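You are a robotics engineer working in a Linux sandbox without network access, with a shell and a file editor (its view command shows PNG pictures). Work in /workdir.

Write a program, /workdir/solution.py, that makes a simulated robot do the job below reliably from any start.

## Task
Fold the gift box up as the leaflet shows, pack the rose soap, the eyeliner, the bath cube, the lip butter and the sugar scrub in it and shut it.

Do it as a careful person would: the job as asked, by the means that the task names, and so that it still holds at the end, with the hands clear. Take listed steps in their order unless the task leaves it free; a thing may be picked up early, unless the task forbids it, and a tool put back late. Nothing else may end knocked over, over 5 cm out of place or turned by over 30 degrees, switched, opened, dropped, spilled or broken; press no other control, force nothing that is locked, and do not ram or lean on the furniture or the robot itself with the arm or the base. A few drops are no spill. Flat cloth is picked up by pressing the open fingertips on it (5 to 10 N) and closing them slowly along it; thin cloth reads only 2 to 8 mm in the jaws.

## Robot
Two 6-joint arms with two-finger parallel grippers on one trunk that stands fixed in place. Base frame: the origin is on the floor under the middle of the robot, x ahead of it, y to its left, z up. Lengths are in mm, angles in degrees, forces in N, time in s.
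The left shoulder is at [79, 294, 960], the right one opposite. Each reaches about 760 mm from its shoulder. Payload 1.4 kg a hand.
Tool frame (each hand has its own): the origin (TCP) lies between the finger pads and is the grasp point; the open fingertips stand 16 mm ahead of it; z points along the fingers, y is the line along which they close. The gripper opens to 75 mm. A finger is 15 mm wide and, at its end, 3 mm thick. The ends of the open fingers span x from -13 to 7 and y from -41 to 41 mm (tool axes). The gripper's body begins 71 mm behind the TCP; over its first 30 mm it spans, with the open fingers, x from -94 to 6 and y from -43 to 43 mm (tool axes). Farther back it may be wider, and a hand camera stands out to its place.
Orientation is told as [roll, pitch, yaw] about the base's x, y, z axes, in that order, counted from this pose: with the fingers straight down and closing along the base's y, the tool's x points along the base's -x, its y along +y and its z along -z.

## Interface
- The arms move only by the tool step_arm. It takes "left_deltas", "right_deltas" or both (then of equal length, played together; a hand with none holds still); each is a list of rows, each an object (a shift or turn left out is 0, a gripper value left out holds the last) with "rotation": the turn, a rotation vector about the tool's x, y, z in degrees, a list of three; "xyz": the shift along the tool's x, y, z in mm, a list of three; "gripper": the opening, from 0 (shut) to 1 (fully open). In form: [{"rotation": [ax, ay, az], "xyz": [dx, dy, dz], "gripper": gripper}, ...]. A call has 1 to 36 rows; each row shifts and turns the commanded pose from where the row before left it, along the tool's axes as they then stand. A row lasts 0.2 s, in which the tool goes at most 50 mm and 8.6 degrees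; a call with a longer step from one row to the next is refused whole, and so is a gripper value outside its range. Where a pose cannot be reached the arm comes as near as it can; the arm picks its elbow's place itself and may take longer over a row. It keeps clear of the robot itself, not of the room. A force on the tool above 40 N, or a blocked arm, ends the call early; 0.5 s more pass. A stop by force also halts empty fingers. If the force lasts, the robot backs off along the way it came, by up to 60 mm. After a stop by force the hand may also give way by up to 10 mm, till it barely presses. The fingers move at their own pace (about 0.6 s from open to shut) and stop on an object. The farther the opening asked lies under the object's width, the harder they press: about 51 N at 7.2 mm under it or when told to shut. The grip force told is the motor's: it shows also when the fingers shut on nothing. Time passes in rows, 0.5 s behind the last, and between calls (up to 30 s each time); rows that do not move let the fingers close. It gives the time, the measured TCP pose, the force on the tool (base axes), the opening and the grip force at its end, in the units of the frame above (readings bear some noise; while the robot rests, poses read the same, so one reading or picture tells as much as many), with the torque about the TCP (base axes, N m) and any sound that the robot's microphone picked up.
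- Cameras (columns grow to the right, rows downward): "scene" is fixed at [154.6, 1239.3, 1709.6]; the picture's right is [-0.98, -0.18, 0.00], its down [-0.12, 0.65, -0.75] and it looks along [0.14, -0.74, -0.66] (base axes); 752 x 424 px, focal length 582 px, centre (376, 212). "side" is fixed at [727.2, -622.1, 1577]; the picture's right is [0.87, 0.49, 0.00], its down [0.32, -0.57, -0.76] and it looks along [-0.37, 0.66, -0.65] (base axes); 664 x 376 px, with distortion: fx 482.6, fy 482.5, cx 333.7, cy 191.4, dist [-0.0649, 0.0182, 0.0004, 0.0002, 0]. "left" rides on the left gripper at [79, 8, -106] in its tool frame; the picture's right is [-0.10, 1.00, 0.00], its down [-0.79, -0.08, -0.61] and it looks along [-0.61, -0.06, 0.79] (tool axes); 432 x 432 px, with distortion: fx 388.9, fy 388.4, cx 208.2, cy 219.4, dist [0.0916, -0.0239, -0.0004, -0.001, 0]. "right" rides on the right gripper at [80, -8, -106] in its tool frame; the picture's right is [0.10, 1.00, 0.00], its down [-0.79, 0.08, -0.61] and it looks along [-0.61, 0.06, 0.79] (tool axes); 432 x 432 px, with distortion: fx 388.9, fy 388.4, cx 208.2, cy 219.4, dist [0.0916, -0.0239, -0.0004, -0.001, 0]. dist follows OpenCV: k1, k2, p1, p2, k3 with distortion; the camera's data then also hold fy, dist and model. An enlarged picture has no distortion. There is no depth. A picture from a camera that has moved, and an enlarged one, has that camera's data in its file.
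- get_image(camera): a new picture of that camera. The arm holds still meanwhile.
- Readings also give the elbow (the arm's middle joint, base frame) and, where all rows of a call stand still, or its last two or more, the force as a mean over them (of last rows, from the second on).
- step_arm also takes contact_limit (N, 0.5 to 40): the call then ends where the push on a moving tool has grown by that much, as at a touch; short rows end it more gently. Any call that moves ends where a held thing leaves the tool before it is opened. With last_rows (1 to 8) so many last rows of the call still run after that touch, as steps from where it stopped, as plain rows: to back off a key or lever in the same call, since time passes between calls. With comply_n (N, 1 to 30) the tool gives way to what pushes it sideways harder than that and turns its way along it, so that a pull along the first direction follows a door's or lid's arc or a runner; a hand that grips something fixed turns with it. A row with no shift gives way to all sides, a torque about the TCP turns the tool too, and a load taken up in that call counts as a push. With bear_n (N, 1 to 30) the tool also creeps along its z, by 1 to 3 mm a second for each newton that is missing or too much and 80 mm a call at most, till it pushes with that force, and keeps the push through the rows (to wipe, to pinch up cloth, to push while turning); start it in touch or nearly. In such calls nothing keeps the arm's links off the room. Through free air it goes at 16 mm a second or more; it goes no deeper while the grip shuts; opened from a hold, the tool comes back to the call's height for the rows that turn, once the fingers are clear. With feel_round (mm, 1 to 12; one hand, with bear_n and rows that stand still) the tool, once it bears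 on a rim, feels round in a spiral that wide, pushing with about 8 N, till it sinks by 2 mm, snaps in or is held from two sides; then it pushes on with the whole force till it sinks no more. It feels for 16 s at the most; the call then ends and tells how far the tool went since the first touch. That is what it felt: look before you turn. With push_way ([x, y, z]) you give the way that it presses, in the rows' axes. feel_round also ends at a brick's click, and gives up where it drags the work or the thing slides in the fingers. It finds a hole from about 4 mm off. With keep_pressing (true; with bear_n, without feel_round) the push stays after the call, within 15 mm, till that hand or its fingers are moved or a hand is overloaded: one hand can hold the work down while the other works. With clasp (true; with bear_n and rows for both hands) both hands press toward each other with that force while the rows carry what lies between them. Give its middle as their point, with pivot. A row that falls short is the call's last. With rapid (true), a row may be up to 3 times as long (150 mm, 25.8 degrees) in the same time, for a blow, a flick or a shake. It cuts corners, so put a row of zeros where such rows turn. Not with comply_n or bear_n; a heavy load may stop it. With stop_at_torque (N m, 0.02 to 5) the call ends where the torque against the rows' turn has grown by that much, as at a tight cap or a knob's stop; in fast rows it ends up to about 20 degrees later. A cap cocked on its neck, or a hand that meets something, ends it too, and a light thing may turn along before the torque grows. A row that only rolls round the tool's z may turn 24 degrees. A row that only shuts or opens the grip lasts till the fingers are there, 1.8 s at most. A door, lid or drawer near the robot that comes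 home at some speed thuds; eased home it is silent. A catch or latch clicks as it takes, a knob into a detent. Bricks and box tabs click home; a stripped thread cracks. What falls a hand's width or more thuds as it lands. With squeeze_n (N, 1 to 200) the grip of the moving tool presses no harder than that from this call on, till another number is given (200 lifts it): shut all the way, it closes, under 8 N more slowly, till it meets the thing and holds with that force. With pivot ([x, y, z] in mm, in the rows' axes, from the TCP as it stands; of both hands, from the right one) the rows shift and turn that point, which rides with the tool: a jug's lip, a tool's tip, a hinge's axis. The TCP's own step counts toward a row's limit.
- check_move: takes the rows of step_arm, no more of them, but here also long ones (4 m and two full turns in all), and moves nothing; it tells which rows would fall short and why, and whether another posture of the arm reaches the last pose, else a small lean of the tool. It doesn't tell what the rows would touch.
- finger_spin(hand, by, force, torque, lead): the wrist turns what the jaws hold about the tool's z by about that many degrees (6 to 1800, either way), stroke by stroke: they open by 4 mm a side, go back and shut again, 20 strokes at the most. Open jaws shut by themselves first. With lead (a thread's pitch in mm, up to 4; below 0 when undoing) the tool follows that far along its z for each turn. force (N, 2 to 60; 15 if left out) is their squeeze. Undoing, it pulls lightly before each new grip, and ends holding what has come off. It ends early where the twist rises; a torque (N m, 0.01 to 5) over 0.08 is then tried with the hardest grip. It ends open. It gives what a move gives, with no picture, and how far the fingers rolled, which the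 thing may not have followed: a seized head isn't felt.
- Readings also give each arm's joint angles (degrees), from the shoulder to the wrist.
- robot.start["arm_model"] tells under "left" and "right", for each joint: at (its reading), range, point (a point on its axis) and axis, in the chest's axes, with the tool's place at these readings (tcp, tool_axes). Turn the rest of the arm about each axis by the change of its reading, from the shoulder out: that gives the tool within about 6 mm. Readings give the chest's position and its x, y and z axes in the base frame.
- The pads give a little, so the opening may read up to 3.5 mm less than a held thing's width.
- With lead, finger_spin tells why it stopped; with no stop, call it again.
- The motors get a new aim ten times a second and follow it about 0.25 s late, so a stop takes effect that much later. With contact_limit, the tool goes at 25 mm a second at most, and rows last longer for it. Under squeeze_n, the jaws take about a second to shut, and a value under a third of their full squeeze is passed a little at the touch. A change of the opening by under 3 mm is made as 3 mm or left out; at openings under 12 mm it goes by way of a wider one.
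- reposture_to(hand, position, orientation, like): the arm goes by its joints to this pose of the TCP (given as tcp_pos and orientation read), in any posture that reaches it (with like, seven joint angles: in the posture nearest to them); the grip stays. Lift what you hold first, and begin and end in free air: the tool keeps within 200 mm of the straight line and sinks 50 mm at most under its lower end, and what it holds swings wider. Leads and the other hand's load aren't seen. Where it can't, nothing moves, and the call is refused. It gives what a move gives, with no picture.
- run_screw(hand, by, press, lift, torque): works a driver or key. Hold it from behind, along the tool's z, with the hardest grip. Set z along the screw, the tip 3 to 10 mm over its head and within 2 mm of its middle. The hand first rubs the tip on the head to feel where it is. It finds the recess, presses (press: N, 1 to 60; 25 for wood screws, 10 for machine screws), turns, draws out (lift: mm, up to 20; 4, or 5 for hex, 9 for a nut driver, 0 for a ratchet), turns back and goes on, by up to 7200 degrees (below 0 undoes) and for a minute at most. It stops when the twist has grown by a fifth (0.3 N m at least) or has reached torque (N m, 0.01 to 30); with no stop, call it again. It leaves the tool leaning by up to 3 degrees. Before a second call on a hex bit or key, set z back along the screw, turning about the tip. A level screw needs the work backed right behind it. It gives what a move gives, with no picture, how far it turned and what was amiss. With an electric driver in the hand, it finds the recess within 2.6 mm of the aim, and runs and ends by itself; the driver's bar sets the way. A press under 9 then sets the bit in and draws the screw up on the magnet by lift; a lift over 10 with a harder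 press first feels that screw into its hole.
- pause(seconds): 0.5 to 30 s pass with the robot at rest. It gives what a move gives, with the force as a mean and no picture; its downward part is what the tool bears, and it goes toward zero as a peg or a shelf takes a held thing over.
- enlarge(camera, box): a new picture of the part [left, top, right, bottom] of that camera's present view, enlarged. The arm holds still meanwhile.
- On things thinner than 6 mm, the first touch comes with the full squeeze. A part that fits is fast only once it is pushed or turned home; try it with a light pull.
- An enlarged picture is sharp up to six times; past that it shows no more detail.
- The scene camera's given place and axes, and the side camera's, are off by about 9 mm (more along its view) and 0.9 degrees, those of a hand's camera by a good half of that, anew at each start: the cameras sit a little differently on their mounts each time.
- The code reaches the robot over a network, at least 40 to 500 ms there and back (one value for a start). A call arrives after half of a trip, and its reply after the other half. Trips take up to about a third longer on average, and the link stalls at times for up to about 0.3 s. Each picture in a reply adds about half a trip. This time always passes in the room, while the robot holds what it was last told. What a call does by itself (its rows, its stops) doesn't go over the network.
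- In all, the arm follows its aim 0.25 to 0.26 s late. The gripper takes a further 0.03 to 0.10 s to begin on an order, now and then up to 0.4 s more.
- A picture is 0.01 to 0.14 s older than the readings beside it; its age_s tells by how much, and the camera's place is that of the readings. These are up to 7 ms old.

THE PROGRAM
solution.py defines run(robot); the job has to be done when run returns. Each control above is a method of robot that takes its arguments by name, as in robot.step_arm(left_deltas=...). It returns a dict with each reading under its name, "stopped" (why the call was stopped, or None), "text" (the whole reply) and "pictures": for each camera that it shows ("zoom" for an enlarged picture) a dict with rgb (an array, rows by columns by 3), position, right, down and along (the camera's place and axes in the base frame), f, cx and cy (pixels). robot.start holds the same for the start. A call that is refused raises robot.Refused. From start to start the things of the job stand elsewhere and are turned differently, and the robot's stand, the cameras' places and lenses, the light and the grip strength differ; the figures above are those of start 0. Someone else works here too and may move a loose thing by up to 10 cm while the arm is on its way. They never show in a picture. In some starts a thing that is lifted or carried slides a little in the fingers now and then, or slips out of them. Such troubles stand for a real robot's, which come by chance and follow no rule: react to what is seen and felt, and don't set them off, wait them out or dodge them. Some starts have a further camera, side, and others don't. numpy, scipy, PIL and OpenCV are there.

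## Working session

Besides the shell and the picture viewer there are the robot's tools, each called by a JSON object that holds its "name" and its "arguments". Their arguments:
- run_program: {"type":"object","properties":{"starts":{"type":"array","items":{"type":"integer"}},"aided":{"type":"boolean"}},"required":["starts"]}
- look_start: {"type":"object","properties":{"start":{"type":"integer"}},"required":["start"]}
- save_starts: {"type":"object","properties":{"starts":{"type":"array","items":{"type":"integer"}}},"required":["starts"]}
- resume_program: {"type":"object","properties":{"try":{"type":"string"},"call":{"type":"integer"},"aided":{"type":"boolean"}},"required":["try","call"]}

Start 0 reads:
time: 0.0
left_tcp_pos: [336.9, 205.6, 951.9]
left_orientation: [-0.1, 0.0, -0.2]
left_wrist_force: [-0.3, 0.0, 0.2]
left_moment: [-0.02, 0.0, 0.01]
left_width: 75.0
left_grip_force: 0.0
left_joint angles: [16.3, 13.9, 0.0, 95.4, 70.7, 89.9, 16.2]
left_elbow: [140.1, 276.0, 1216.1]
right_tcp_pos: [282.2, -430.4, 977.6]
right_orientation: [-0.6, 0.0, -0.2]
right_wrist_force: [-0.3, -0.7, 0.5]
right_moment: [-0.03, 0.01, -0.02]
right_width: 75.0
right_grip_force: 0.0
right_joint angles: [-25.8, 5.1, 0.0, 99.8, 74.8, 90.5, -25.6]
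right_elbow: [99.0, -319.0, 1223.0]
chest position: [-0.1, 0.1, 959.9]
chest axes: [[1.0, -0.0002, 0.0], [0.0002, 1.0, 0.0], [0.0, 0.0, 1.0]]
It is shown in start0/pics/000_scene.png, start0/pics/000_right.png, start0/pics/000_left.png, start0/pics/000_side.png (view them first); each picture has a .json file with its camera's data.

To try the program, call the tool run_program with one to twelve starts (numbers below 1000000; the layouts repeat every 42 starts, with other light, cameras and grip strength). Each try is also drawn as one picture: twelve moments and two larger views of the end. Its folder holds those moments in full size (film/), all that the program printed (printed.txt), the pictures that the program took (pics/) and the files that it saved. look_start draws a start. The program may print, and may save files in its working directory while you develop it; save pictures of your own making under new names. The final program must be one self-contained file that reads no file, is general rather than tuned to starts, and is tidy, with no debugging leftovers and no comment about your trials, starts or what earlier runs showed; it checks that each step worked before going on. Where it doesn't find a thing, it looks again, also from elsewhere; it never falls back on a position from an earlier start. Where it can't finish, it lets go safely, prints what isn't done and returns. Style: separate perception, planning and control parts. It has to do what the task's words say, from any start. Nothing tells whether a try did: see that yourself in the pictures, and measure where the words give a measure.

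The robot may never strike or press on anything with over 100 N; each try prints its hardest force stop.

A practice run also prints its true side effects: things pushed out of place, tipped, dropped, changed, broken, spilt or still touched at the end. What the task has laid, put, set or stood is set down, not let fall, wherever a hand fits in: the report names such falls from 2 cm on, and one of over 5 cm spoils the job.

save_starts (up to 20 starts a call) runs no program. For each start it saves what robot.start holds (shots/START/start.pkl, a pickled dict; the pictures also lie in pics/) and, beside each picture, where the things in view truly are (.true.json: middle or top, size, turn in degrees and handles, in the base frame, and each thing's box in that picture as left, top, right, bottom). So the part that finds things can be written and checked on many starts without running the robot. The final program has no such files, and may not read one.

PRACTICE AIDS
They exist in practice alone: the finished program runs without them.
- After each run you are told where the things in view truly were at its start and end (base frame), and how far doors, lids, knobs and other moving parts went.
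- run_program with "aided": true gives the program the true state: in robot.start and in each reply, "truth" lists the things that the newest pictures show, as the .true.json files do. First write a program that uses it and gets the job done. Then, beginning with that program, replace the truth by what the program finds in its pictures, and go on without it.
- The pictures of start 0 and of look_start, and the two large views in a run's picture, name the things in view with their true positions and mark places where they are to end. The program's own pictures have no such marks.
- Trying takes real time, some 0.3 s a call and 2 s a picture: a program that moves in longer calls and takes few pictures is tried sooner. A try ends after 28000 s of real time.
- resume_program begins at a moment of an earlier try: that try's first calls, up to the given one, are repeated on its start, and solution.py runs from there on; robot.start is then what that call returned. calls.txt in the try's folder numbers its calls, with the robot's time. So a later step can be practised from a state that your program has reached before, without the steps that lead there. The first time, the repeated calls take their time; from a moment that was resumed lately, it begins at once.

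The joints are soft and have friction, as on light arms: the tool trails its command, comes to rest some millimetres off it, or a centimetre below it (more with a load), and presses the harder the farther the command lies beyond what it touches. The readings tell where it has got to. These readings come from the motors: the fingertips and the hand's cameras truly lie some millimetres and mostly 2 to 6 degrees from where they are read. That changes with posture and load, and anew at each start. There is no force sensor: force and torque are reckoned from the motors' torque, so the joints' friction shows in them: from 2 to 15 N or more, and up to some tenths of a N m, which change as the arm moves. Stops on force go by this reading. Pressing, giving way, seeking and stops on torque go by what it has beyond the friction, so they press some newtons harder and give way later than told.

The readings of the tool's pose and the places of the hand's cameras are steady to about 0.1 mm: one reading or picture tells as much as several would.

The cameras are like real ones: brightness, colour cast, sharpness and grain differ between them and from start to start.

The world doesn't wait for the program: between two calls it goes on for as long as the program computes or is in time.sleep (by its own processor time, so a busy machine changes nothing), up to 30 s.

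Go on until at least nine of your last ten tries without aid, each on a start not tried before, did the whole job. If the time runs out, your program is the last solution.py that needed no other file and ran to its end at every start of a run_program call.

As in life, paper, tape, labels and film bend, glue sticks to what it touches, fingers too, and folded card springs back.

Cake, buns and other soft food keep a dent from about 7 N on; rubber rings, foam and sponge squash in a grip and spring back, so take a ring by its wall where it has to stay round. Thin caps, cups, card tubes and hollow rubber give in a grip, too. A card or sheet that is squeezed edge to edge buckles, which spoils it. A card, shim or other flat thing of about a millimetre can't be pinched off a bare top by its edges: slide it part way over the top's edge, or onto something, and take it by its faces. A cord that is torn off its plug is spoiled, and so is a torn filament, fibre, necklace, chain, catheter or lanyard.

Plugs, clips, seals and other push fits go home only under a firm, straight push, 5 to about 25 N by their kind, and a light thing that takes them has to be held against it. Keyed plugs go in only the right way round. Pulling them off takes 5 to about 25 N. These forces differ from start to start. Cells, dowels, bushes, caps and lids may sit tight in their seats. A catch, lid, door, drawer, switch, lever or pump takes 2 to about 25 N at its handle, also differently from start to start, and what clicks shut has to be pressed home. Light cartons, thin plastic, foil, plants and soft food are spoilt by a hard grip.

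```bash
cd /workdir; ls -laR . | head -50; for f in start0/pics/*.json; do echo $f; cat $f; echo; done; nproc; free -g; python3 -V
```

```text
.:
total 16
drwxr-xr-x  4 agent agent 4096 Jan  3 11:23 .
drwxr-xr-x 22 root  root  4096 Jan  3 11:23 ..
drwxr-xr-x  2 agent agent 4096 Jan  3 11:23 pics
drwxr-xr-x  3 agent agent 4096 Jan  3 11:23 start0

./pics:
total 8
drwxr-xr-x 2 agent agent 4096 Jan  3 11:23 .
drwxr-xr-x 4 agent agent 4096 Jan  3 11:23 ..

./start0:
total 12
drwxr-xr-x 3 agent agent 4096 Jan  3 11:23 .
drwxr-xr-x 4 agent agent 4096 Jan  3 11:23 ..
drwxr-xr-x 2 agent agent 4096 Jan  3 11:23 pics

./start0/pics:
total 1364
drwxr-xr-x 2 agent agent   4096 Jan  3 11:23 .
drwxr-xr-x 3 agent agent   4096 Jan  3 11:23 ..
-rw-r--r-- 1 agent agent    275 Jan  1  1970 000_left.json
-rw-r--r-- 1 agent agent 224970 Jan  1  1970 000_left.png
-rw-r--r-- 1 agent agent    275 Jan  1  1970 000_right.json
-rw-r--r-- 1 agent agent 212373 Jan  1  1970 000_right.png
-rw-r--r-- 1 agent agent    195 Jan  1  1970 000_scene.json
-rw-r--r-- 1 agent agent 511088 Jan  1  1970 000_scene.png
-rw-r--r-- 1 agent agent    273 Jan  1  1970 000_side.json
-rw-r--r-- 1 agent agent 420641 Jan  1  1970 000_side.png
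start0/pics/000_left.json
{"position": [256.9, 213.5, 1059.4], "right": [0.0995, 0.995, -0.002], "down": [0.7868, -0.0774, 0.6122], "along": [0.6091, -0.0626, -0.7907], "f": 388.9, "cx": 208.2, "cy": 219.4, "fy": 388.4, "dist": [0.0916, -0.0239, -0.0004, -0.001, 0], "model": "radial", "age_s": 0.084}
start0/pics/000_right.json
{"position": [202.9, -438.0, 1083.0], "right": [-0.0948, 0.9954, -0.0116], "down": [0.787, 0.082, 0.6115], "along": [0.6096, 0.0488, -0.7912], "f": 388.9, "cx": 208.2, "cy": 219.4, "fy": 388.4, "dist": [0.0916, -0.0239, -0.0004, -0.001, 0], "model": "radial", "age_s": 0.073}
start0/pics/000_scene.json
{"position": [154.6, 1239.3, 1709.6], "right": [-0.9834, -0.1812, 0.0], "down": [-0.12, 0.6511, -0.7495], "along": [0.1358, -0.7371, -0.662], "f": 582.5, "cx": 376.0, "cy": 212.0, "age_s": 0.085}
start0/pics/000_side.json
{"position": [727.2, -622.1, 1577.0], "right": [0.8696, 0.4937, 0.0], "down": [0.3221, -0.5674, -0.7578], "along": [-0.3741, 0.659, -0.6524], "f": 482.6, "cx": 333.7, "cy": 191.4, "fy": 482.5, "dist": [-0.0649, 0.0182, 0.0004, 0.0002, 0], "model": "radial", "age_s": 0.081}
2
               total        used        free      shared  buff/cache   available
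Mem:               3           0           3           0           0           3
Swap:              0           0           0
Python 3.13.15
```

View /workdir/start0/pics/000_scene.png

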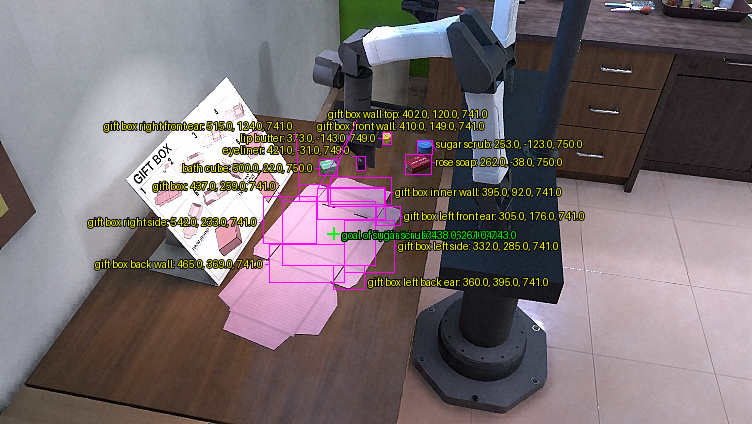

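View /workdir/start0/pics/000_side.png

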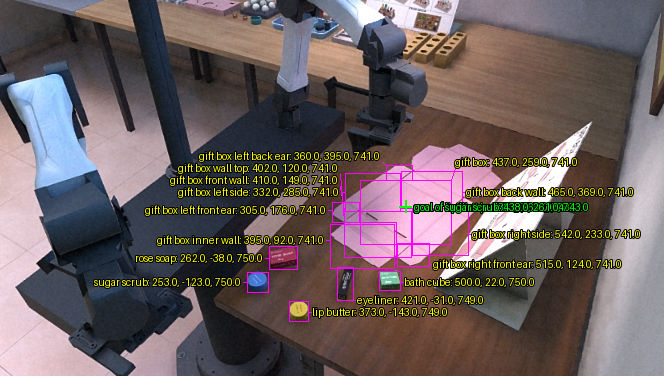

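View /workdir/start0/pics/000_left.png

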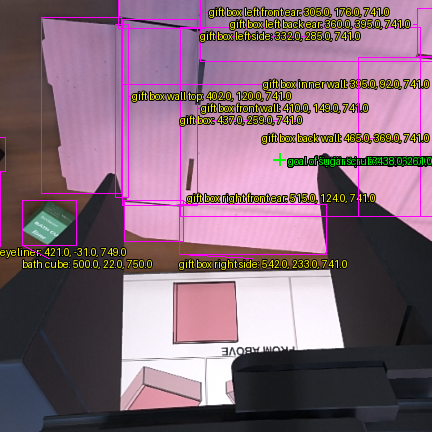

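View /workdir/start0/pics/000_right.png

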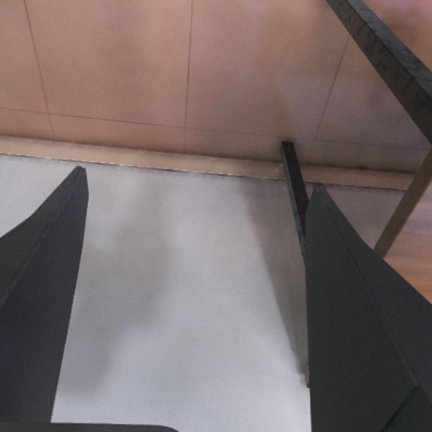

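{"name": "save_starts", "arguments": {"starts": [0,1,2,3,4,5,6,7,8,9,10,11,12,13,14,15,16,17,18,19]}}

```text
shots/0: start.pkl, pics/000_scene.true.json, pics/000_right.true.json, pics/000_left.true.json, pics/000_side.true.json
shots/1: start.pkl, pics/000_scene.true.json, pics/000_right.true.json, pics/000_left.true.json, pics/000_side.true.json
shots/2: start.pkl, pics/000_scene.true.json, pics/000_right.true.json, pics/000_left.true.json, pics/000_side.true.json
shots/3: start.pkl, pics/000_scene.true.json, pics/000_right.true.json, pics/000_left.true.json, pics/000_side.true.json
shots/4: start.pkl, pics/000_scene.true.json, pics/000_right.true.json, pics/000_left.true.json, pics/000_side.true.json
shots/5: start.pkl, pics/000_scene.true.json, pics/000_right.true.json, pics/000_left.true.json, pics/000_side.true.json
shots/6: start.pkl, pics/000_scene.true.json, pics/000_right.true.json, pics/000_left.true.json, pics/000_side.true.json
shots/7: start.pkl, pics/000_scene.true.json, pics/000_right.true.json, pics/000_left.true.json, pics/000_side.true.json
shots/8: start.pkl, pics/000_scene.true.json, pics/000_right.true.json, pics/000_left.true.json, pics/000_side.true.json
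shots/9: start.pkl, pics/000_scene.true.json, pics/000_right.true.json, pics/000_left.true.json, pics/000_side.true.json
shots/10: start.pkl, pics/000_scene.true.json, pics/000_right.true.json, pics/000_left.true.json, pics/000_side.true.json
shots/11: start.pkl, pics/000_scene.true.json, pics/000_right.true.json, pics/000_left.true.json, pics/000_side.true.json
shots/12: start.pkl, pics/000_scene.true.json, pics/000_right.true.json, pics/000_left.true.json, pics/000_side.true.json
shots/13: start.pkl, pics/000_scene.true.json, pics/000_right.true.json, pics/000_left.true.json, pics/000_side.true.json
shots/14: start.pkl, pics/000_scene.true.json, pics/000_right.true.json, pics/000_left.true.json, pics/000_side.true.json
shots/15: start.pkl, pics/000_scene.true.json, pics/000_right.true.json, pics/000_left.true.json, pics/000_side.true.json
shots/16: start.pkl, pics/000_scene.true.json, pics/000_right.true.json, pics/000_left.true.json, pics/000_side.true.json
shots/17: start.pkl, pics/000_scene.true.json, pics/000_right.true.json, pics/000_left.true.json, pics/000_side.true.json
shots/18: start.pkl, pics/000_scene.true.json, pics/000_right.true.json, pics/000_left.true.json, pics/000_side.true.json
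shots/19: start.pkl, pics/000_scene.true.json, pics/000_right.true.json, pics/000_left.true.json, pics/000_side.true.json
```

{"name": "save_starts", "arguments": {"starts": [20,21,22,23,24,25,26,27,28,29,30,31,32,33,34,35,36,37,38,39]}}

```text
shots/20: start.pkl, pics/000_scene.true.json, pics/000_right.true.json, pics/000_left.true.json, pics/000_side.true.json
shots/21: start.pkl, pics/000_scene.true.json, pics/000_right.true.json, pics/000_left.true.json, pics/000_side.true.json
shots/22: start.pkl, pics/000_scene.true.json, pics/000_right.true.json, pics/000_left.true.json, pics/000_side.true.json
shots/23: start.pkl, pics/000_scene.true.json, pics/000_right.true.json, pics/000_left.true.json, pics/000_side.true.json
shots/24: start.pkl, pics/000_scene.true.json, pics/000_right.true.json, pics/000_left.true.json, pics/000_side.true.json
shots/25: start.pkl, pics/000_scene.true.json, pics/000_right.true.json, pics/000_left.true.json, pics/000_side.true.json
shots/26: start.pkl, pics/000_scene.true.json, pics/000_right.true.json, pics/000_left.true.json, pics/000_side.true.json
shots/27: start.pkl, pics/000_scene.true.json, pics/000_right.true.json, pics/000_left.true.json, pics/000_side.true.json
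shots/28: start.pkl, pics/000_scene.true.json, pics/000_right.true.json, pics/000_left.true.json, pics/000_side.true.json
shots/29: start.pkl, pics/000_scene.true.json, pics/000_right.true.json, pics/000_left.true.json, pics/000_side.true.json
shots/30: start.pkl, pics/000_scene.true.json, pics/000_right.true.json, pics/000_left.true.json, pics/000_side.true.json
shots/31: start.pkl, pics/000_scene.true.json, pics/000_right.true.json, pics/000_left.true.json, pics/000_side.true.json
shots/32: start.pkl, pics/000_scene.true.json, pics/000_right.true.json, pics/000_left.true.json, pics/000_side.true.json
shots/33: start.pkl, pics/000_scene.true.json, pics/000_right.true.json, pics/000_left.true.json, pics/000_side.true.json
shots/34: start.pkl, pics/000_scene.true.json, pics/000_right.true.json, pics/000_left.true.json, pics/000_side.true.json
shots/35: start.pkl, pics/000_scene.true.json, pics/000_right.true.json, pics/000_left.true.json, pics/000_side.true.json
shots/36: start.pkl, pics/000_scene.true.json, pics/000_right.true.json, pics/000_left.true.json, pics/000_side.true.json
shots/37: start.pkl, pics/000_scene.true.json, pics/000_right.true.json, pics/000_left.true.json, pics/000_side.true.json
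shots/38: start.pkl, pics/000_scene.true.json, pics/000_right.true.json, pics/000_left.true.json, pics/000_side.true.json
shots/39: start.pkl, pics/000_scene.true.json, pics/000_right.true.json, pics/000_left.true.json, pics/000_side.true.json
```

```bash
cd /workdir; ls shots/0 shots/0/pics; cat shots/0/pics/000_scene.true.json; echo; python3 -c "
import pickle,pprint
s=pickle.load(open('shots/0/start.pkl','rb'))
for k,v in s.items():
    if k=='pictures':
        for c,p in v.items(): print(c,{a:(b if a!='rgb' else b.shape) for a,b in p.items()})
    else: print(k,':',v)
"; pip list 2>/dev/null
```

```text
shots/0:
pics
start.pkl

shots/0/pics:
000_left.json
000_left.png
000_left.true.json
000_right.json
000_right.png
000_right.true.json
000_scene.json
000_scene.png
000_scene.true.json
000_side.json
000_side.png
000_side.true.json
{"time_s": 0.0, "things": [{"name": "gift box", "centre": [437.0, 259.0, 741.0], "size": [163.0, 173.0, 3.0], "yaw": -14.0, "tilt": 0, "foot_top_z": [740.0, 743.0], "box": [282, 201, 375, 265]}, {"name": "rose soap", "centre": [262.0, -38.0, 750.0], "size": [60.0, 40.0, 20.0], "yaw": 44.0, "tilt": 0, "foot_top_z": [740.0, 760.0], "box": [405, 154, 431, 174]}, {"name": "gift box inside", "top": [438.0, 261.0, 743.0], "size": [136.0, 136.0], "yaw": -14.0}, {"name": "eyeliner", "centre": [421.0, -31.0, 749.0], "size": [75.0, 20.0, 18.0], "yaw": -74.0, "tilt": 0, "foot_top_z": [740.0, 758.0], "box": [356, 156, 365, 170]}, {"name": "bath cube", "centre": [500.0, 22.0, 750.0], "size": [40.0, 36.0, 20.0], "yaw": 36.0, "tilt": 0, "foot_top_z": [740.0, 760.0], "box": [319, 159, 337, 175]}, {"name": "lip butter", "centre": [373.0, -143.0, 749.0], "size": [38.0, 38.0, 19.0], "yaw": -49.0, "tilt": 0, "foot_top_z": [740.0, 759.0], "box": [382, 132, 391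, 144]}, {"name": "sugar scrub", "centre": [253.0, -123.0, 750.0], "size": [42.0, 42.0, 20.0], "yaw": 161.0, "tilt": 0, "foot_top_z": [740.0, 760.0], "box": [417, 140, 432, 154]}, {"name": "gift box left front ear", "centre": [305.0, 176.0, 741.0], "handles": [[310.0, 152.0, 741.0]], "moves": "turns", "axis": [-0.97, 0.24, 0.0], "pivot": [312.0, 205.0, 741.0], "now": -0.0, "shut_open": [90.0, 0.0], "box": [376, 206, 400, 225]}, {"name": "gift box left side", "centre": [332.0, 285.0, 741.0], "moves": "turns", "axis": [0.24, 0.97, 0.0], "pivot": [358.0, 279.0, 741.0], "now": -0.0, "shut_open": [90.0, 0.0], "box": [344, 220, 394, 272]}, {"name": "gift box front wall", "centre": [410.0, 149.0, 741.0], "moves": "turns", "axis": [-0.97, 0.24, 0.0], "pivot": [416.0, 175.0, 741.0], "now": -0.0, "shut_open": [90.0, 0.0], "box": [317, 188, 385, 219]}, {"name": "gift box wall top", "centre": [402.0, 120.0, 741.0], "moves": "turns", "axis": [-0.97, 0.24, 0.0], "pivot": [403.0, 124.0, 741.0], "now": -0.0, "shut_open": [90.0, 0.0], "box": [328, 187, 384, 206]}, {"name": "gift box inner wall", "centre": [395.0, 92.0, 741.0], "handles": [[391.0, 74.0, 741.0]], "moves": "turns", "axis": [-0.97, 0.24, 0.0], "pivot": [402.0, 117.0, 741.0], "now": -0.0, "shut_open": [90.0, 0.0], "box": [330, 177, 391, 204]}, {"name": "gift box left back ear", "centre": [360.0, 395.0, 741.0], "handles": [[376.0, 414.0, 741.0]], "moves": "turns", "axis": [0.97, -0.24, 0.0], "pivot": [352.0, 366.0, 741.0], "now": 0.0, "shut_open": [90.0, 0.0], "box": [333, 265, 364, 289]}, {"name": "gift box right front ear", "centre": [515.0, 124.0, 741.0], "handles": [[505.0, 103.0, 741.0]], "moves": "turns", "axis": [-0.97, 0.24, 0.0], "pivot": [523.0, 152.0, 741.0], "now": -0.0, "shut_open": [90.0, 0.0], "box": [299, 184,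 327, 201]}, {"name": "gift box right side", "centre": [542.0, 233.0, 741.0], "moves": "turns", "axis": [-0.24, -0.97, 0.0], "pivot": [516.0, 239.0, 741.0], "now": -0.0, "shut_open": [90.0, 0.0], "box": [263, 196, 316, 243]}, {"name": "gift box back wall", "centre": [465.0, 369.0, 741.0], "moves": "turns", "axis": [0.97, -0.24, 0.0], "pivot": [459.0, 343.0, 741.0], "now": -0.0, "shut_open": [90.0, 0.0], "box": [269, 244, 344, 282]}]}
stopped : None
text : time: 0.0
left_tcp_pos: [336.9, 205.6, 951.9]
left_orientation: [-0.1, 0.0, -0.2]
left_wrist_force: [-0.3, 0.0, 0.2]
left_moment: [-0.02, 0.0, 0.01]
left_width: 75.0
left_grip_force: 0.0
left_joint angles: [16.3, 13.9, 0.0, 95.4, 70.7, 89.9, 16.2]
left_elbow: [140.1, 276.0, 1216.1]
right_tcp_pos: [282.2, -430.4, 977.6]
right_orientation: [-0.6, 0.0, -0.2]
right_wrist_force: [-0.3, -0.7, 0.5]
right_moment: [-0.03, 0.01, -0.02]
right_width: 75.0
right_grip_force: 0.0
right_joint angles: [-25.8, 5.1, 0.0, 99.8, 74.8, 90.5, -25.6]
right_elbow: [99.0, -319.0, 1223.0]
chest position: [-0.1, 0.1, 959.9]
chest axes: [[1.0, -0.0002, 0.0], [0.0002, 1.0, 0.0], [0.0, 0.0, 1.0]]
time : 0.0
left_tcp_pos : [336.9, 205.6, 951.9]
left_orientation : [-0.1, 0.0, -0.2]
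left_wrist_force : [-0.3, 0.0, 0.2]
left_moment : [-0.02, 0.0, 0.01]
left_width : 75.0
left_grip_force : 0.0
left_joint angles : [16.3, 13.9, 0.0, 95.4, 70.7, 89.9, 16.2]
left_elbow : [140.1, 276.0, 1216.1]
right_tcp_pos : [282.2, -430.4, 977.6]
right_orientation : [-0.6, 0.0, -0.2]
right_wrist_force : [-0.3, -0.7, 0.5]
right_moment : [-0.03, 0.01, -0.02]
right_width : 75.0
right_grip_force : 0.0
right_joint angles : [-25.8, 5.1, 0.0, 99.8, 74.8, 90.5, -25.6]
right_elbow : [99.0, -319.0, 1223.0]
chest position : [-0.1, 0.1, 959.9]
chest axes : [[1.0, -0.0002, 0.0], [0.0002, 1.0, 0.0], [0.0, 0.0, 1.0]]
scene {'position': array([ 154.6, 1239.3, 1709.6]), 'right': array([-0.9834, -0.1812,  0.    ]), 'down': array([-0.12  ,  0.6511, -0.7495]), 'along': array([ 0.1358, -0.7371, -0.662 ]), 'f': 582.5, 'cx': 376.0, 'cy': 212.0, 'age_s': 0.085, 'rgb': (424, 752, 3)}
right {'position': array([ 202.9, -438. , 1083. ]), 'right': array([-0.0948,  0.9954, -0.0116]), 'down': array([0.787 , 0.082 , 0.6115]), 'along': array([ 0.6096,  0.0488, -0.7912]), 'f': 388.9, 'cx': 208.2, 'cy': 219.4, 'fy': 388.4, 'dist': array([ 0.0916, -0.0239, -0.0004, -0.001 ,  0.    ]), 'model': 'radial', 'age_s': 0.073, 'rgb': (432, 432, 3)}
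left {'position': array([ 256.9,  213.5, 1059.4]), 'right': array([ 0.0995,  0.995 , -0.002 ]), 'down': array([ 0.7868, -0.0774,  0.6122]), 'along': array([ 0.6091, -0.0626, -0.7907]), 'f': 388.9, 'cx': 208.2, 'cy': 219.4, 'fy': 388.4, 'dist': array([ 0.0916, -0.0239, -0.0004, -0.001 ,  0.    ]), 'model': 'radial', 'age_s': 0.084, 'rgb': (432, 432, 3)}
side {'position': array([ 727.2, -622.1, 1577. ]), 'right': array([0.8696, 0.4937, 0.    ]), 'down': array([ 0.3221, -0.5674, -0.7578]), 'along': array([-0.3741,  0.659 , -0.6524]), 'f': 482.6, 'cx': 333.7, 'cy': 191.4, 'fy': 482.5, 'dist': array([-0.0649,  0.0182,  0.0004,  0.0002,  0.    ]), 'model': 'radial', 'age_s': 0.081, 'rgb': (376, 664, 3)}
arm_model : {'left': {'at': [16.35, 13.88, 0.0, 95.38, 70.72, 89.93, 16.18], 'range': [[-148.0, 173.0], [-88.0, 118.0], [0.0, 0.0], [2.0, 175.0], [-88.0, 88.0], [2.0, 178.0], [-118.0, 118.0]], 'point': [[60.0, 300.0, -40.9], [79.2, 294.3, 0.0], [79.2, 294.3, 0.0], [140.0, 276.5, 256.3], [380.9, 205.8, 232.1], [418.8, 194.7, 158.1], [380.9, 205.8, 122.8]], 'axis': [[0.0, 0.0, -1.0], [0.2815, 0.9596, 0.0], [0.0, 0.0, 0.0], [0.2815, 0.9596, 0.0], [0.2815, 0.9596, 0.0], [0.9596, -0.2815, 0.0003], [0.0001, 0.0013, 1.0]], 'slides': [False, False, False, False, False, False, False], 'tcp': [336.9, 205.8, -8.2], 'tool_axes': [[-1.0, 0.003, 0.0001], [0.003, 1.0, -0.0013], [-0.0001, -0.0013, -1.0]]}, 'right': {'at': [-25.82, 5.07, 0.0, 99.83, 74.83, 90.54, -25.59], 'range': [[-148.0, 173.0], [-88.0, 118.0], [0.0, 0.0], [2.0, 175.0], [-88.0, 88.0], [2.0, 178.0], [-118.0, 118.0]], 'point': [[60.0, -300.0, -40.9], [78.0, -308.7, 0.0], [78.0, -308.7, 0.0], [99.0, -318.8, 263.0], [326.0, -428.7, 258.0], [361.9, -446.1, 184.1], [326.3, -429.2, 148.7]], 'axis': [[0.0, 0.0, 1.0], [0.4355, 0.9002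, 0.0], [0.0, 0.0, 0.0], [0.4355, 0.9002, 0.0], [0.4355, 0.9002, 0.0], [-0.9002, 0.4355, -0.0047], [0.0001, -0.0106, -0.9999]], 'slides': [False, False, False, False, False, False, False], 'tcp': [282.4, -430.4, 17.7], 'tool_axes': [[-1.0, 0.004, -0.0002], [0.004, 0.9999, -0.0106], [0.0001, -0.0106, -0.9999]]}}
```

{"name": "save_starts", "arguments": {"starts": [40,41,42,43,44,45]}}

```text
shots/40: start.pkl, pics/000_scene.true.json, pics/000_right.true.json, pics/000_left.true.json, pics/000_side.true.json
shots/41: start.pkl, pics/000_scene.true.json, pics/000_right.true.json, pics/000_left.true.json, pics/000_side.true.json
shots/42: start.pkl, pics/000_scene.true.json, pics/000_right.true.json, pics/000_left.true.json, pics/000_side.true.json
shots/43: start.pkl, pics/000_scene.true.json, pics/000_right.true.json, pics/000_left.true.json, pics/000_side.true.json
shots/44: start.pkl, pics/000_scene.true.json, pics/000_right.true.json, pics/000_left.true.json, pics/000_side.true.json
shots/45: start.pkl, pics/000_scene.true.json, pics/000_right.true.json, pics/000_left.true.json, pics/000_side.true.json
```

```bash
cd /workdir; mkdir -p tmp; cat > tmp/mont.py <<'E'
import sys
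from PIL import Image, ImageDraw
def mont(files, out, cols, scale=1.0, labels=None):
    ims=[Image.open(f).convert('RGB') for f in files]
    w=max(i.width for i in ims); h=max(i.height for i in ims)
    w=int(w*scale);h=int(h*scale)
    rows=(len(ims)+cols-1)//cols
    M=Image.new('RGB',(w*cols,h*rows))
    for k,i in enumerate(ims):
        i=i.resize((int(i.width*scale),int(i.height*scale)),Image.LANCZOS)
        d=ImageDraw.Draw(i); d.text((3,3),labels[k] if labels else '/'.join(files[k].split('/')[-3:]),fill=(255,255,0))
        M.paste(i,((k%cols)*w,(k//cols)*h))
    M.save(out)
if __name__=='__main__':
    mont(sys.argv[4:],sys.argv[1],int(sys.argv[2]),float(sys.argv[3]))
E
python3 tmp/mont.py tmp/m.png 3 0.85 $(for i in 0 1 2 3 4 5 6 7 8 9 10 11; do echo shots/$i/pics/000_scene.png; done)
python3 - <<'E'
import json,pickle,glob
for s in range(40):
    T={}
    for f in glob.glob(f'shots/{s}/pics/*.true.json'):
        for t in json.load(open(f))['things']: T[t['name']]=t
    st=pickle.load(open(f'shots/{s}/start.pkl','rb'))
    b=T['gift box']
    print(s,b['centre'],b['size'],b['yaw'],T.get('gift box inside',{}).get('size'),'side' in st['pictures'], st['pictures']['scene']['position'], st['chest position'], [ (n[:4],[int(x) for x in t['centre'][:2]]) for n,t in T.items() if 'gift' not in n])
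E
```

```text
0 [437.0, 259.0, 741.0] [163.0, 173.0, 3.0] -14.0 [136.0, 136.0] True [ 154.6 1239.3 1709.6] [-0.1, 0.1, 959.9] [('rose', [262, -38]), ('eyel', [421, -31]), ('bath', [500, 22]), ('lip ', [373, -143]), ('suga', [253, -123])]
1 [514.0, 307.0, 741.0] [163.0, 173.0, 3.0] -5.0 [136.0, 136.0] True [-106.1 1143.9 1621.3] [-0.2, 0.1, 960.1] [('rose', [423, 58]), ('eyel', [664, -37]), ('bath', [524, 3]), ('lip ', [441, -175]), ('suga', [460, -98])]
2 [458.0, 144.0, 741.0] [163.0, 173.0, 3.0] -8.0 [136.0, 136.0] True [ 457.4 -634.3 1394.9] [0.1, -0.1, 959.9] [('rose', [572, -213]), ('eyel', [699, -93]), ('bath', [420, -161]), ('lip ', [419, -230]), ('suga', [600, -114])]
3 [347.0, 72.0, 741.0] [163.0, 173.0, 3.0] 8.0 [136.0, 136.0] True [  81.8  711.4 1400.2] [0.1, -0.1, 959.9] [('rose', [217, -102]), ('eyel', [316, -255]), ('bath', [550, -141]), ('lip ', [236, -191]), ('suga', [479, -177])]
4 [408.0, 129.0, 741.0] [163.0, 173.0, 3.0] 10.0 [136.0, 136.0] True [  13.7  712.2 1461.3] [-0.0, 0.2, 960.0] [('rose', [372, -152]), ('eyel', [457, -295]), ('bath', [518, -200]), ('lip ', [617, -216]), ('suga', [325, -222])]
5 [422.0, 99.0, 741.0] [163.0, 173.0, 3.0] -12.0 [136.0, 136.0] True [ 235.   701.3 1602.3] [0.1, -0.1, 960.1] [('rose', [385, -204]), ('eyel', [255, -300]), ('bath', [538, -196]), ('lip ', [242, -117]), ('suga', [467, -295])]
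6 [420.0, 95.0, 741.0] [163.0, 173.0, 3.0] 24.0 [136.0, 136.0] True [ 229.2  693.4 1478.2] [-0.1, 0.0, 960.0] [('rose', [494, -188]), ('eyel', [364, -172]), ('bath', [398, -257]), ('lip ', [320, -278]), ('suga', [501, -297])]
7 [452.0, 157.0, 741.0] [163.0, 173.0, 3.0] -6.0 [136.0, 136.0] True [ 116.   831.5 1398.4] [0.2, 0.1, 959.9] [('rose', [497, -134]), ('eyel', [366, -98]), ('bath', [604, -125]), ('lip ', [287, -105]), ('suga', [380, -180])]
8 [399.0, 260.0, 741.0] [163.0, 173.0, 3.0] 41.0 [136.0, 136.0] True [ 242.5 -567.3 1620.7] [-0.0, -0.1, 960.0] [('rose', [258, 2]), ('eyel', [350, -86]), ('bath', [365, 7]), ('lip ', [461, 10]), ('suga', [264, -140])]
9 [464.0, 82.0, 741.0] [163.0, 173.0, 3.0] 0.0 [136.0, 136.0] True [ 330.3  541.7 1600.1] [-0.1, -0.1, 959.9] [('rose', [637, -216]), ('eyel', [442, -173]), ('bath', [556, -219]), ('lip ', [333, -242]), ('suga', [480, -273])]
10 [463.0, 307.0, 741.0] [163.0, 173.0, 3.0] 4.0 [136.0, 136.0] True [ 335.3 1006.1 1386.6] [0.1, -0.1, 960.1] [('rose', [497, -41]), ('eyel', [547, -174]), ('bath', [419, 58]), ('lip ', [335, -176]), ('suga', [610, -1])]
11 [319.0, 124.0, 741.0] [163.0, 173.0, 3.0] -5.0 [136.0, 136.0] True [ -18.3  825.8 1385.1] [-0.1, -0.1, 960.0] [('rose', [528, -303]), ('eyel', [291, -168]), ('bath', [326, -269]), ('lip ', [204, -142]), ('suga', [206, -226])]
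12 [389.0, 325.0, 741.0] [163.0, 173.0, 3.0] -13.0 [136.0, 136.0] True [ 682.2  774.8 1695. ] [0.0, 0.0, 960.1] [('rose', [325, 76]), ('eyel', [418, -15]), ('bath', [526, -25]), ('lip ', [332, -76]), ('suga', [520, -106])]
13 [414.0, 364.0, 741.0] [163.0, 173.0, 3.0] -8.0 [136.0, 136.0] True [ 145.8 1074.4 1375.7] [-0.1, -0.2, 959.7] [('rose', [482, -119]), ('eyel', [372, -62]), ('bath', [509, 77]), ('lip ', [328, -130]), ('suga', [363, 64])]
14 [480.0, 154.0, 741.0] [163.0, 173.0, 3.0] -18.0 [136.0, 136.0] True [ 283.5 1173.2 1578.9] [-0.0, 0.0, 960.1] [('rose', [462, -96]), ('eyel', [565, -136]), ('bath', [556, -62]), ('lip ', [641, -64]), ('suga', [380, -158])]
15 [384.0, 291.0, 741.0] [163.0, 173.0, 3.0] 13.0 [136.0, 136.0] True [  39.6  786.4 1506.2] [-0.1, -0.1, 960.0] [('rose', [316, 18]), ('eyel', [429, 28]), ('bath', [584, -106]), ('lip ', [569, 66]), ('suga', [632, -24])]
16 [459.0, 121.0, 741.0] [163.0, 173.0, 3.0] 1.0 [136.0, 136.0] True [ 357.8  633.3 1636.5] [-0.0, 0.1, 960.1] [('rose', [377, -176]), ('eyel', [306, -41]), ('bath', [605, -62]), ('lip ', [465, -203]), ('suga', [453, -143])]
17 [407.0, 90.0, 741.0] [163.0, 173.0, 3.0] -27.0 [136.0, 136.0] True [ 399.9  830.  1419.2] [0.2, 0.2, 960.0] [('rose', [351, -172]), ('eyel', [511, -169]), ('bath', [454, -241]), ('lip ', [623, -254]), ('suga', [358, -274])]
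18 [385.0, 137.0, 741.0] [163.0, 173.0, 3.0] 7.0 [136.0, 136.0] True [ 199.8  821.2 1370.1] [0.1, -0.1, 960.0] [('rose', [220, -183]), ('eyel', [393, -234]), ('bath', [443, -151]), ('lip ', [270, -301]), ('suga', [377, -125])]
19 [458.0, 26.0, 741.0] [163.0, 173.0, 3.0] -5.0 [136.0, 136.0] True [ 584.6  729.2 1373.8] [0.0, -0.0, 960.0] [('rose', [301, -222]), ('eyel', [559, -236]), ('bath', [413, -285]), ('lip ', [271, -309]), ('suga', [414, -352])]
20 [373.0, 31.0, 741.0] [163.0, 173.0, 3.0] 2.0 [136.0, 136.0] True [  -77.2 -1356.6  1690. ] [-0.1, -0.1, 960.0] [('rose', [357, -285]), ('eyel', [476, -300]), ('bath', [593, -120]), ('lip ', [491, -216]), ('suga', [563, 23])]
21 [308.0, 177.0, 741.0] [163.0, 173.0, 3.0] 5.0 [136.0, 136.0] True [  23.8  854.7 1318.8] [-0.0, -0.1, 960.0] [('rose', [243, -198]), ('eyel', [475, -122]), ('bath', [434, -67]), ('lip ', [271, -96]), ('suga', [365, -156])]
22 [345.0, 311.0, 741.0] [163.0, 173.0, 3.0] -27.0 [136.0, 136.0] True [  62.2  792.4 1657.5] [-0.2, -0.2, 960.0] [('rose', [300, 55]), ('eyel', [303, -139]), ('bath', [521, -54]), ('lip ', [469, 92]), ('suga', [441, -133])]
23 [553.0, 228.0, 741.0] [163.0, 173.0, 3.0] 22.0 [136.0, 136.0] True [ 187.  -468.2 1727.9] [-0.1, 0.1, 960.0] [('rose', [414, -1]), ('eyel', [463, -77]), ('bath', [523, -189]), ('lip ', [606, -168]), ('suga', [656, -242])]
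24 [404.0, 108.0, 741.0] [163.0, 173.0, 3.0] -19.0 [136.0, 136.0] True [ -10.9  746.8 1342.1] [-0.1, 0.1, 960.0] [('rose', [377, -174]), ('eyel', [578, -84]), ('bath', [549, -167]), ('lip ', [272, -195]), ('suga', [469, -160])]
25 [401.0, 240.0, 741.0] [163.0, 173.0, 3.0] 8.0 [136.0, 136.0] True [  97.8  806.2 1497.9] [-0.0, -0.0, 960.0] [('rose', [475, -130]), ('eyel', [336, -89]), ('bath', [533, 3]), ('lip ', [653, -27]), ('suga', [591, -150])]
26 [455.0, 260.0, 741.0] [163.0, 173.0, 3.0] 23.0 [136.0, 136.0] True [ -13.9  866.7 1320.9] [-0.0, 0.0, 959.8] [('rose', [666, -19]), ('eyel', [567, -70]), ('bath', [454, -15]), ('lip ', [426, -123]), ('suga', [341, 29])]
27 [413.0, 115.0, 741.0] [163.0, 173.0, 3.0] 31.0 [136.0, 136.0] True [ 223.7  740.5 1462.5] [-0.0, 0.0, 960.0] [('rose', [283, -162]), ('eyel', [478, -257]), ('bath', [445, -125]), ('lip ', [261, -50]), ('suga', [592, -227])]
28 [392.0, 109.0, 741.0] [163.0, 173.0, 3.0] -7.0 [136.0, 136.0] True [ 257.1 1072.1 1637.4] [0.1, -0.0, 960.1] [('rose', [429, -223]), ('eyel', [626, -139]), ('bath', [538, -172]), ('lip ', [353, -156]), ('suga', [634, -308])]
29 [366.0, 305.0, 741.0] [163.0, 173.0, 3.0] -12.0 [136.0, 136.0] True [ 235.5  779.3 1696.6] [-0.0, -0.1, 960.2] [('rose', [277, 18]), ('eyel', [442, -94]), ('bath', [390, -14]), ('lip ', [267, -140]), ('suga', [543, -161])]
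30 [417.0, 99.0, 741.0] [163.0, 173.0, 3.0] 17.0 [136.0, 136.0] True [  -3.2  775.  1353.6] [-0.2, 0.1, 960.0] [('rose', [316, -127]), ('eyel', [484, -355]), ('bath', [285, -226]), ('lip ', [204, -273]), ('suga', [401, -255])]
31 [456.0, 225.0, 741.0] [163.0, 173.0, 3.0] 4.0 [136.0, 136.0] True [ 715.7  593.6 1618.2] [0.0, 0.1, 960.1] [('rose', [457, -154]), ('eyel', [276, -120]), ('bath', [457, -78]), ('lip ', [271, 81]), ('suga', [377, -55])]
32 [411.0, 189.0, 741.0] [163.0, 173.0, 3.0] -25.0 [136.0, 136.0] True [ 403.5  663.3 1696.9] [-0.1, 0.1, 959.9] [('rose', [260, -108]), ('eyel', [354, -112]), ('bath', [501, -107]), ('lip ', [382, -221]), ('suga', [507, -239])]
33 [427.0, 309.0, 741.0] [163.0, 173.0, 3.0] -5.0 [136.0, 136.0] True [ 119.8  953.1 1361.9] [-0.0, 0.0, 959.9] [('rose', [697, 54]), ('eyel', [639, -104]), ('bath', [442, 40]), ('lip ', [360, -131]), ('suga', [590, 80])]
34 [482.0, 201.0, 741.0] [163.0, 173.0, 3.0] 6.0 [136.0, 136.0] True [ 200.8  770.  1520.6] [0.0, 0.0, 959.9] [('rose', [525, -59]), ('eyel', [591, -180]), ('bath', [648, -96]), ('lip ', [498, -213]), ('suga', [416, -145])]
35 [351.0, 242.0, 741.0] [163.0, 173.0, 3.0] 7.0 [136.0, 136.0] True [-148.   961.4 1780.6] [0.1, -0.1, 959.9] [('rose', [218, 30]), ('eyel', [375, -59]), ('bath', [320, -161]), ('lip ', [229, -146]), ('suga', [453, -48])]
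36 [465.0, 211.0, 741.0] [163.0, 173.0, 3.0] 2.0 [136.0, 136.0] True [ 565.2  940.2 1346.8] [-0.0, 0.0, 960.1] [('rose', [330, -155]), ('eyel', [584, -244]), ('bath', [696, -87]), ('lip ', [433, -186]), ('suga', [541, -57])]
37 [493.0, 233.0, 741.0] [163.0, 173.0, 3.0] -19.0 [136.0, 136.0] True [  11.4  766.9 1463.7] [-0.0, -0.1, 960.1] [('rose', [325, -47]), ('eyel', [630, -138]), ('bath', [515, -36]), ('lip ', [389, -179]), ('suga', [613, -78])]
38 [498.0, 166.0, 741.0] [163.0, 173.0, 3.0] -8.0 [136.0, 136.0] True [ 399.3 1161.9 1588.9] [0.0, -0.1, 959.9] [('rose', [410, -244]), ('eyel', [572, -225]), ('bath', [409, -76]), ('lip ', [512, -98]), ('suga', [686, -267])]
39 [409.0, 241.0, 741.0] [163.0, 173.0, 3.0] 42.0 [136.0, 136.0] True [ -78.4  790.3 1403.2] [-0.1, -0.0, 960.1] [('rose', [440, -29]), ('eyel', [233, 34]), ('bath', [272, -84]), ('lip ', [363, -1]), ('suga', [491, -134])]
```

View /workdir/tmp/m.png

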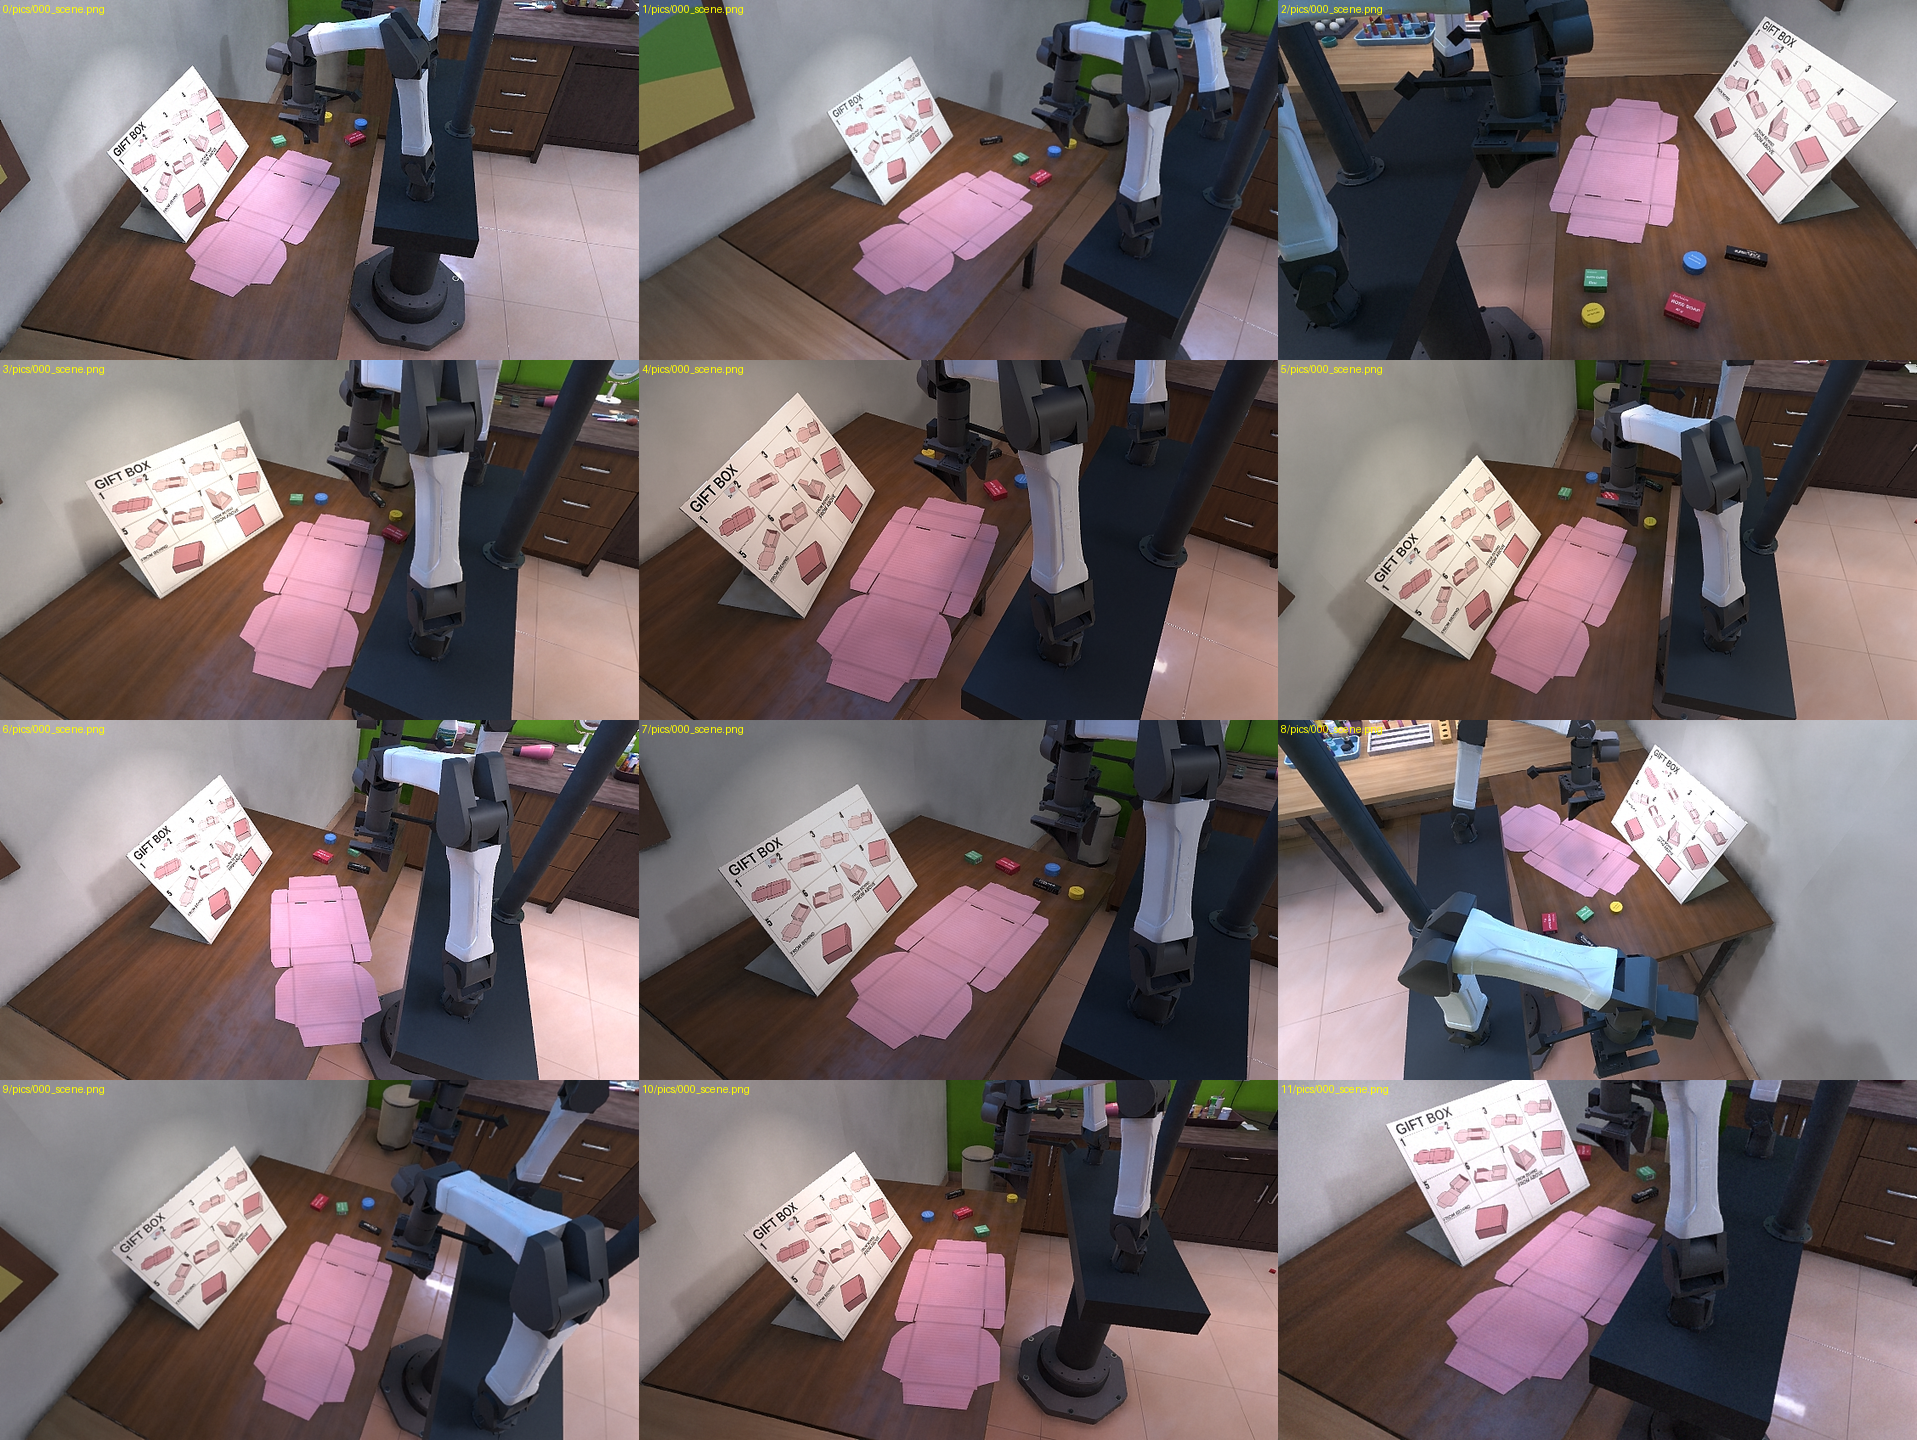

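```bash
cd /workdir; cat > solution.py <<'E'
import numpy as np
def run(robot):
    print(robot.start.get('truth'))
    print(dir(robot))
    for box in ([100,60,330,290],[100,100,220,220],[190,60,310,180],[120,170,240,290],[200,130,320,250],[270,170,470,400]):
        r=robot.enlarge(camera='scene',box=box)
        print(r['text'])
        print({k:(v if k!='rgb' else v.shape) for k,v in r['pictures']['zoom'].items()})
E
```

```text
(no output)
```

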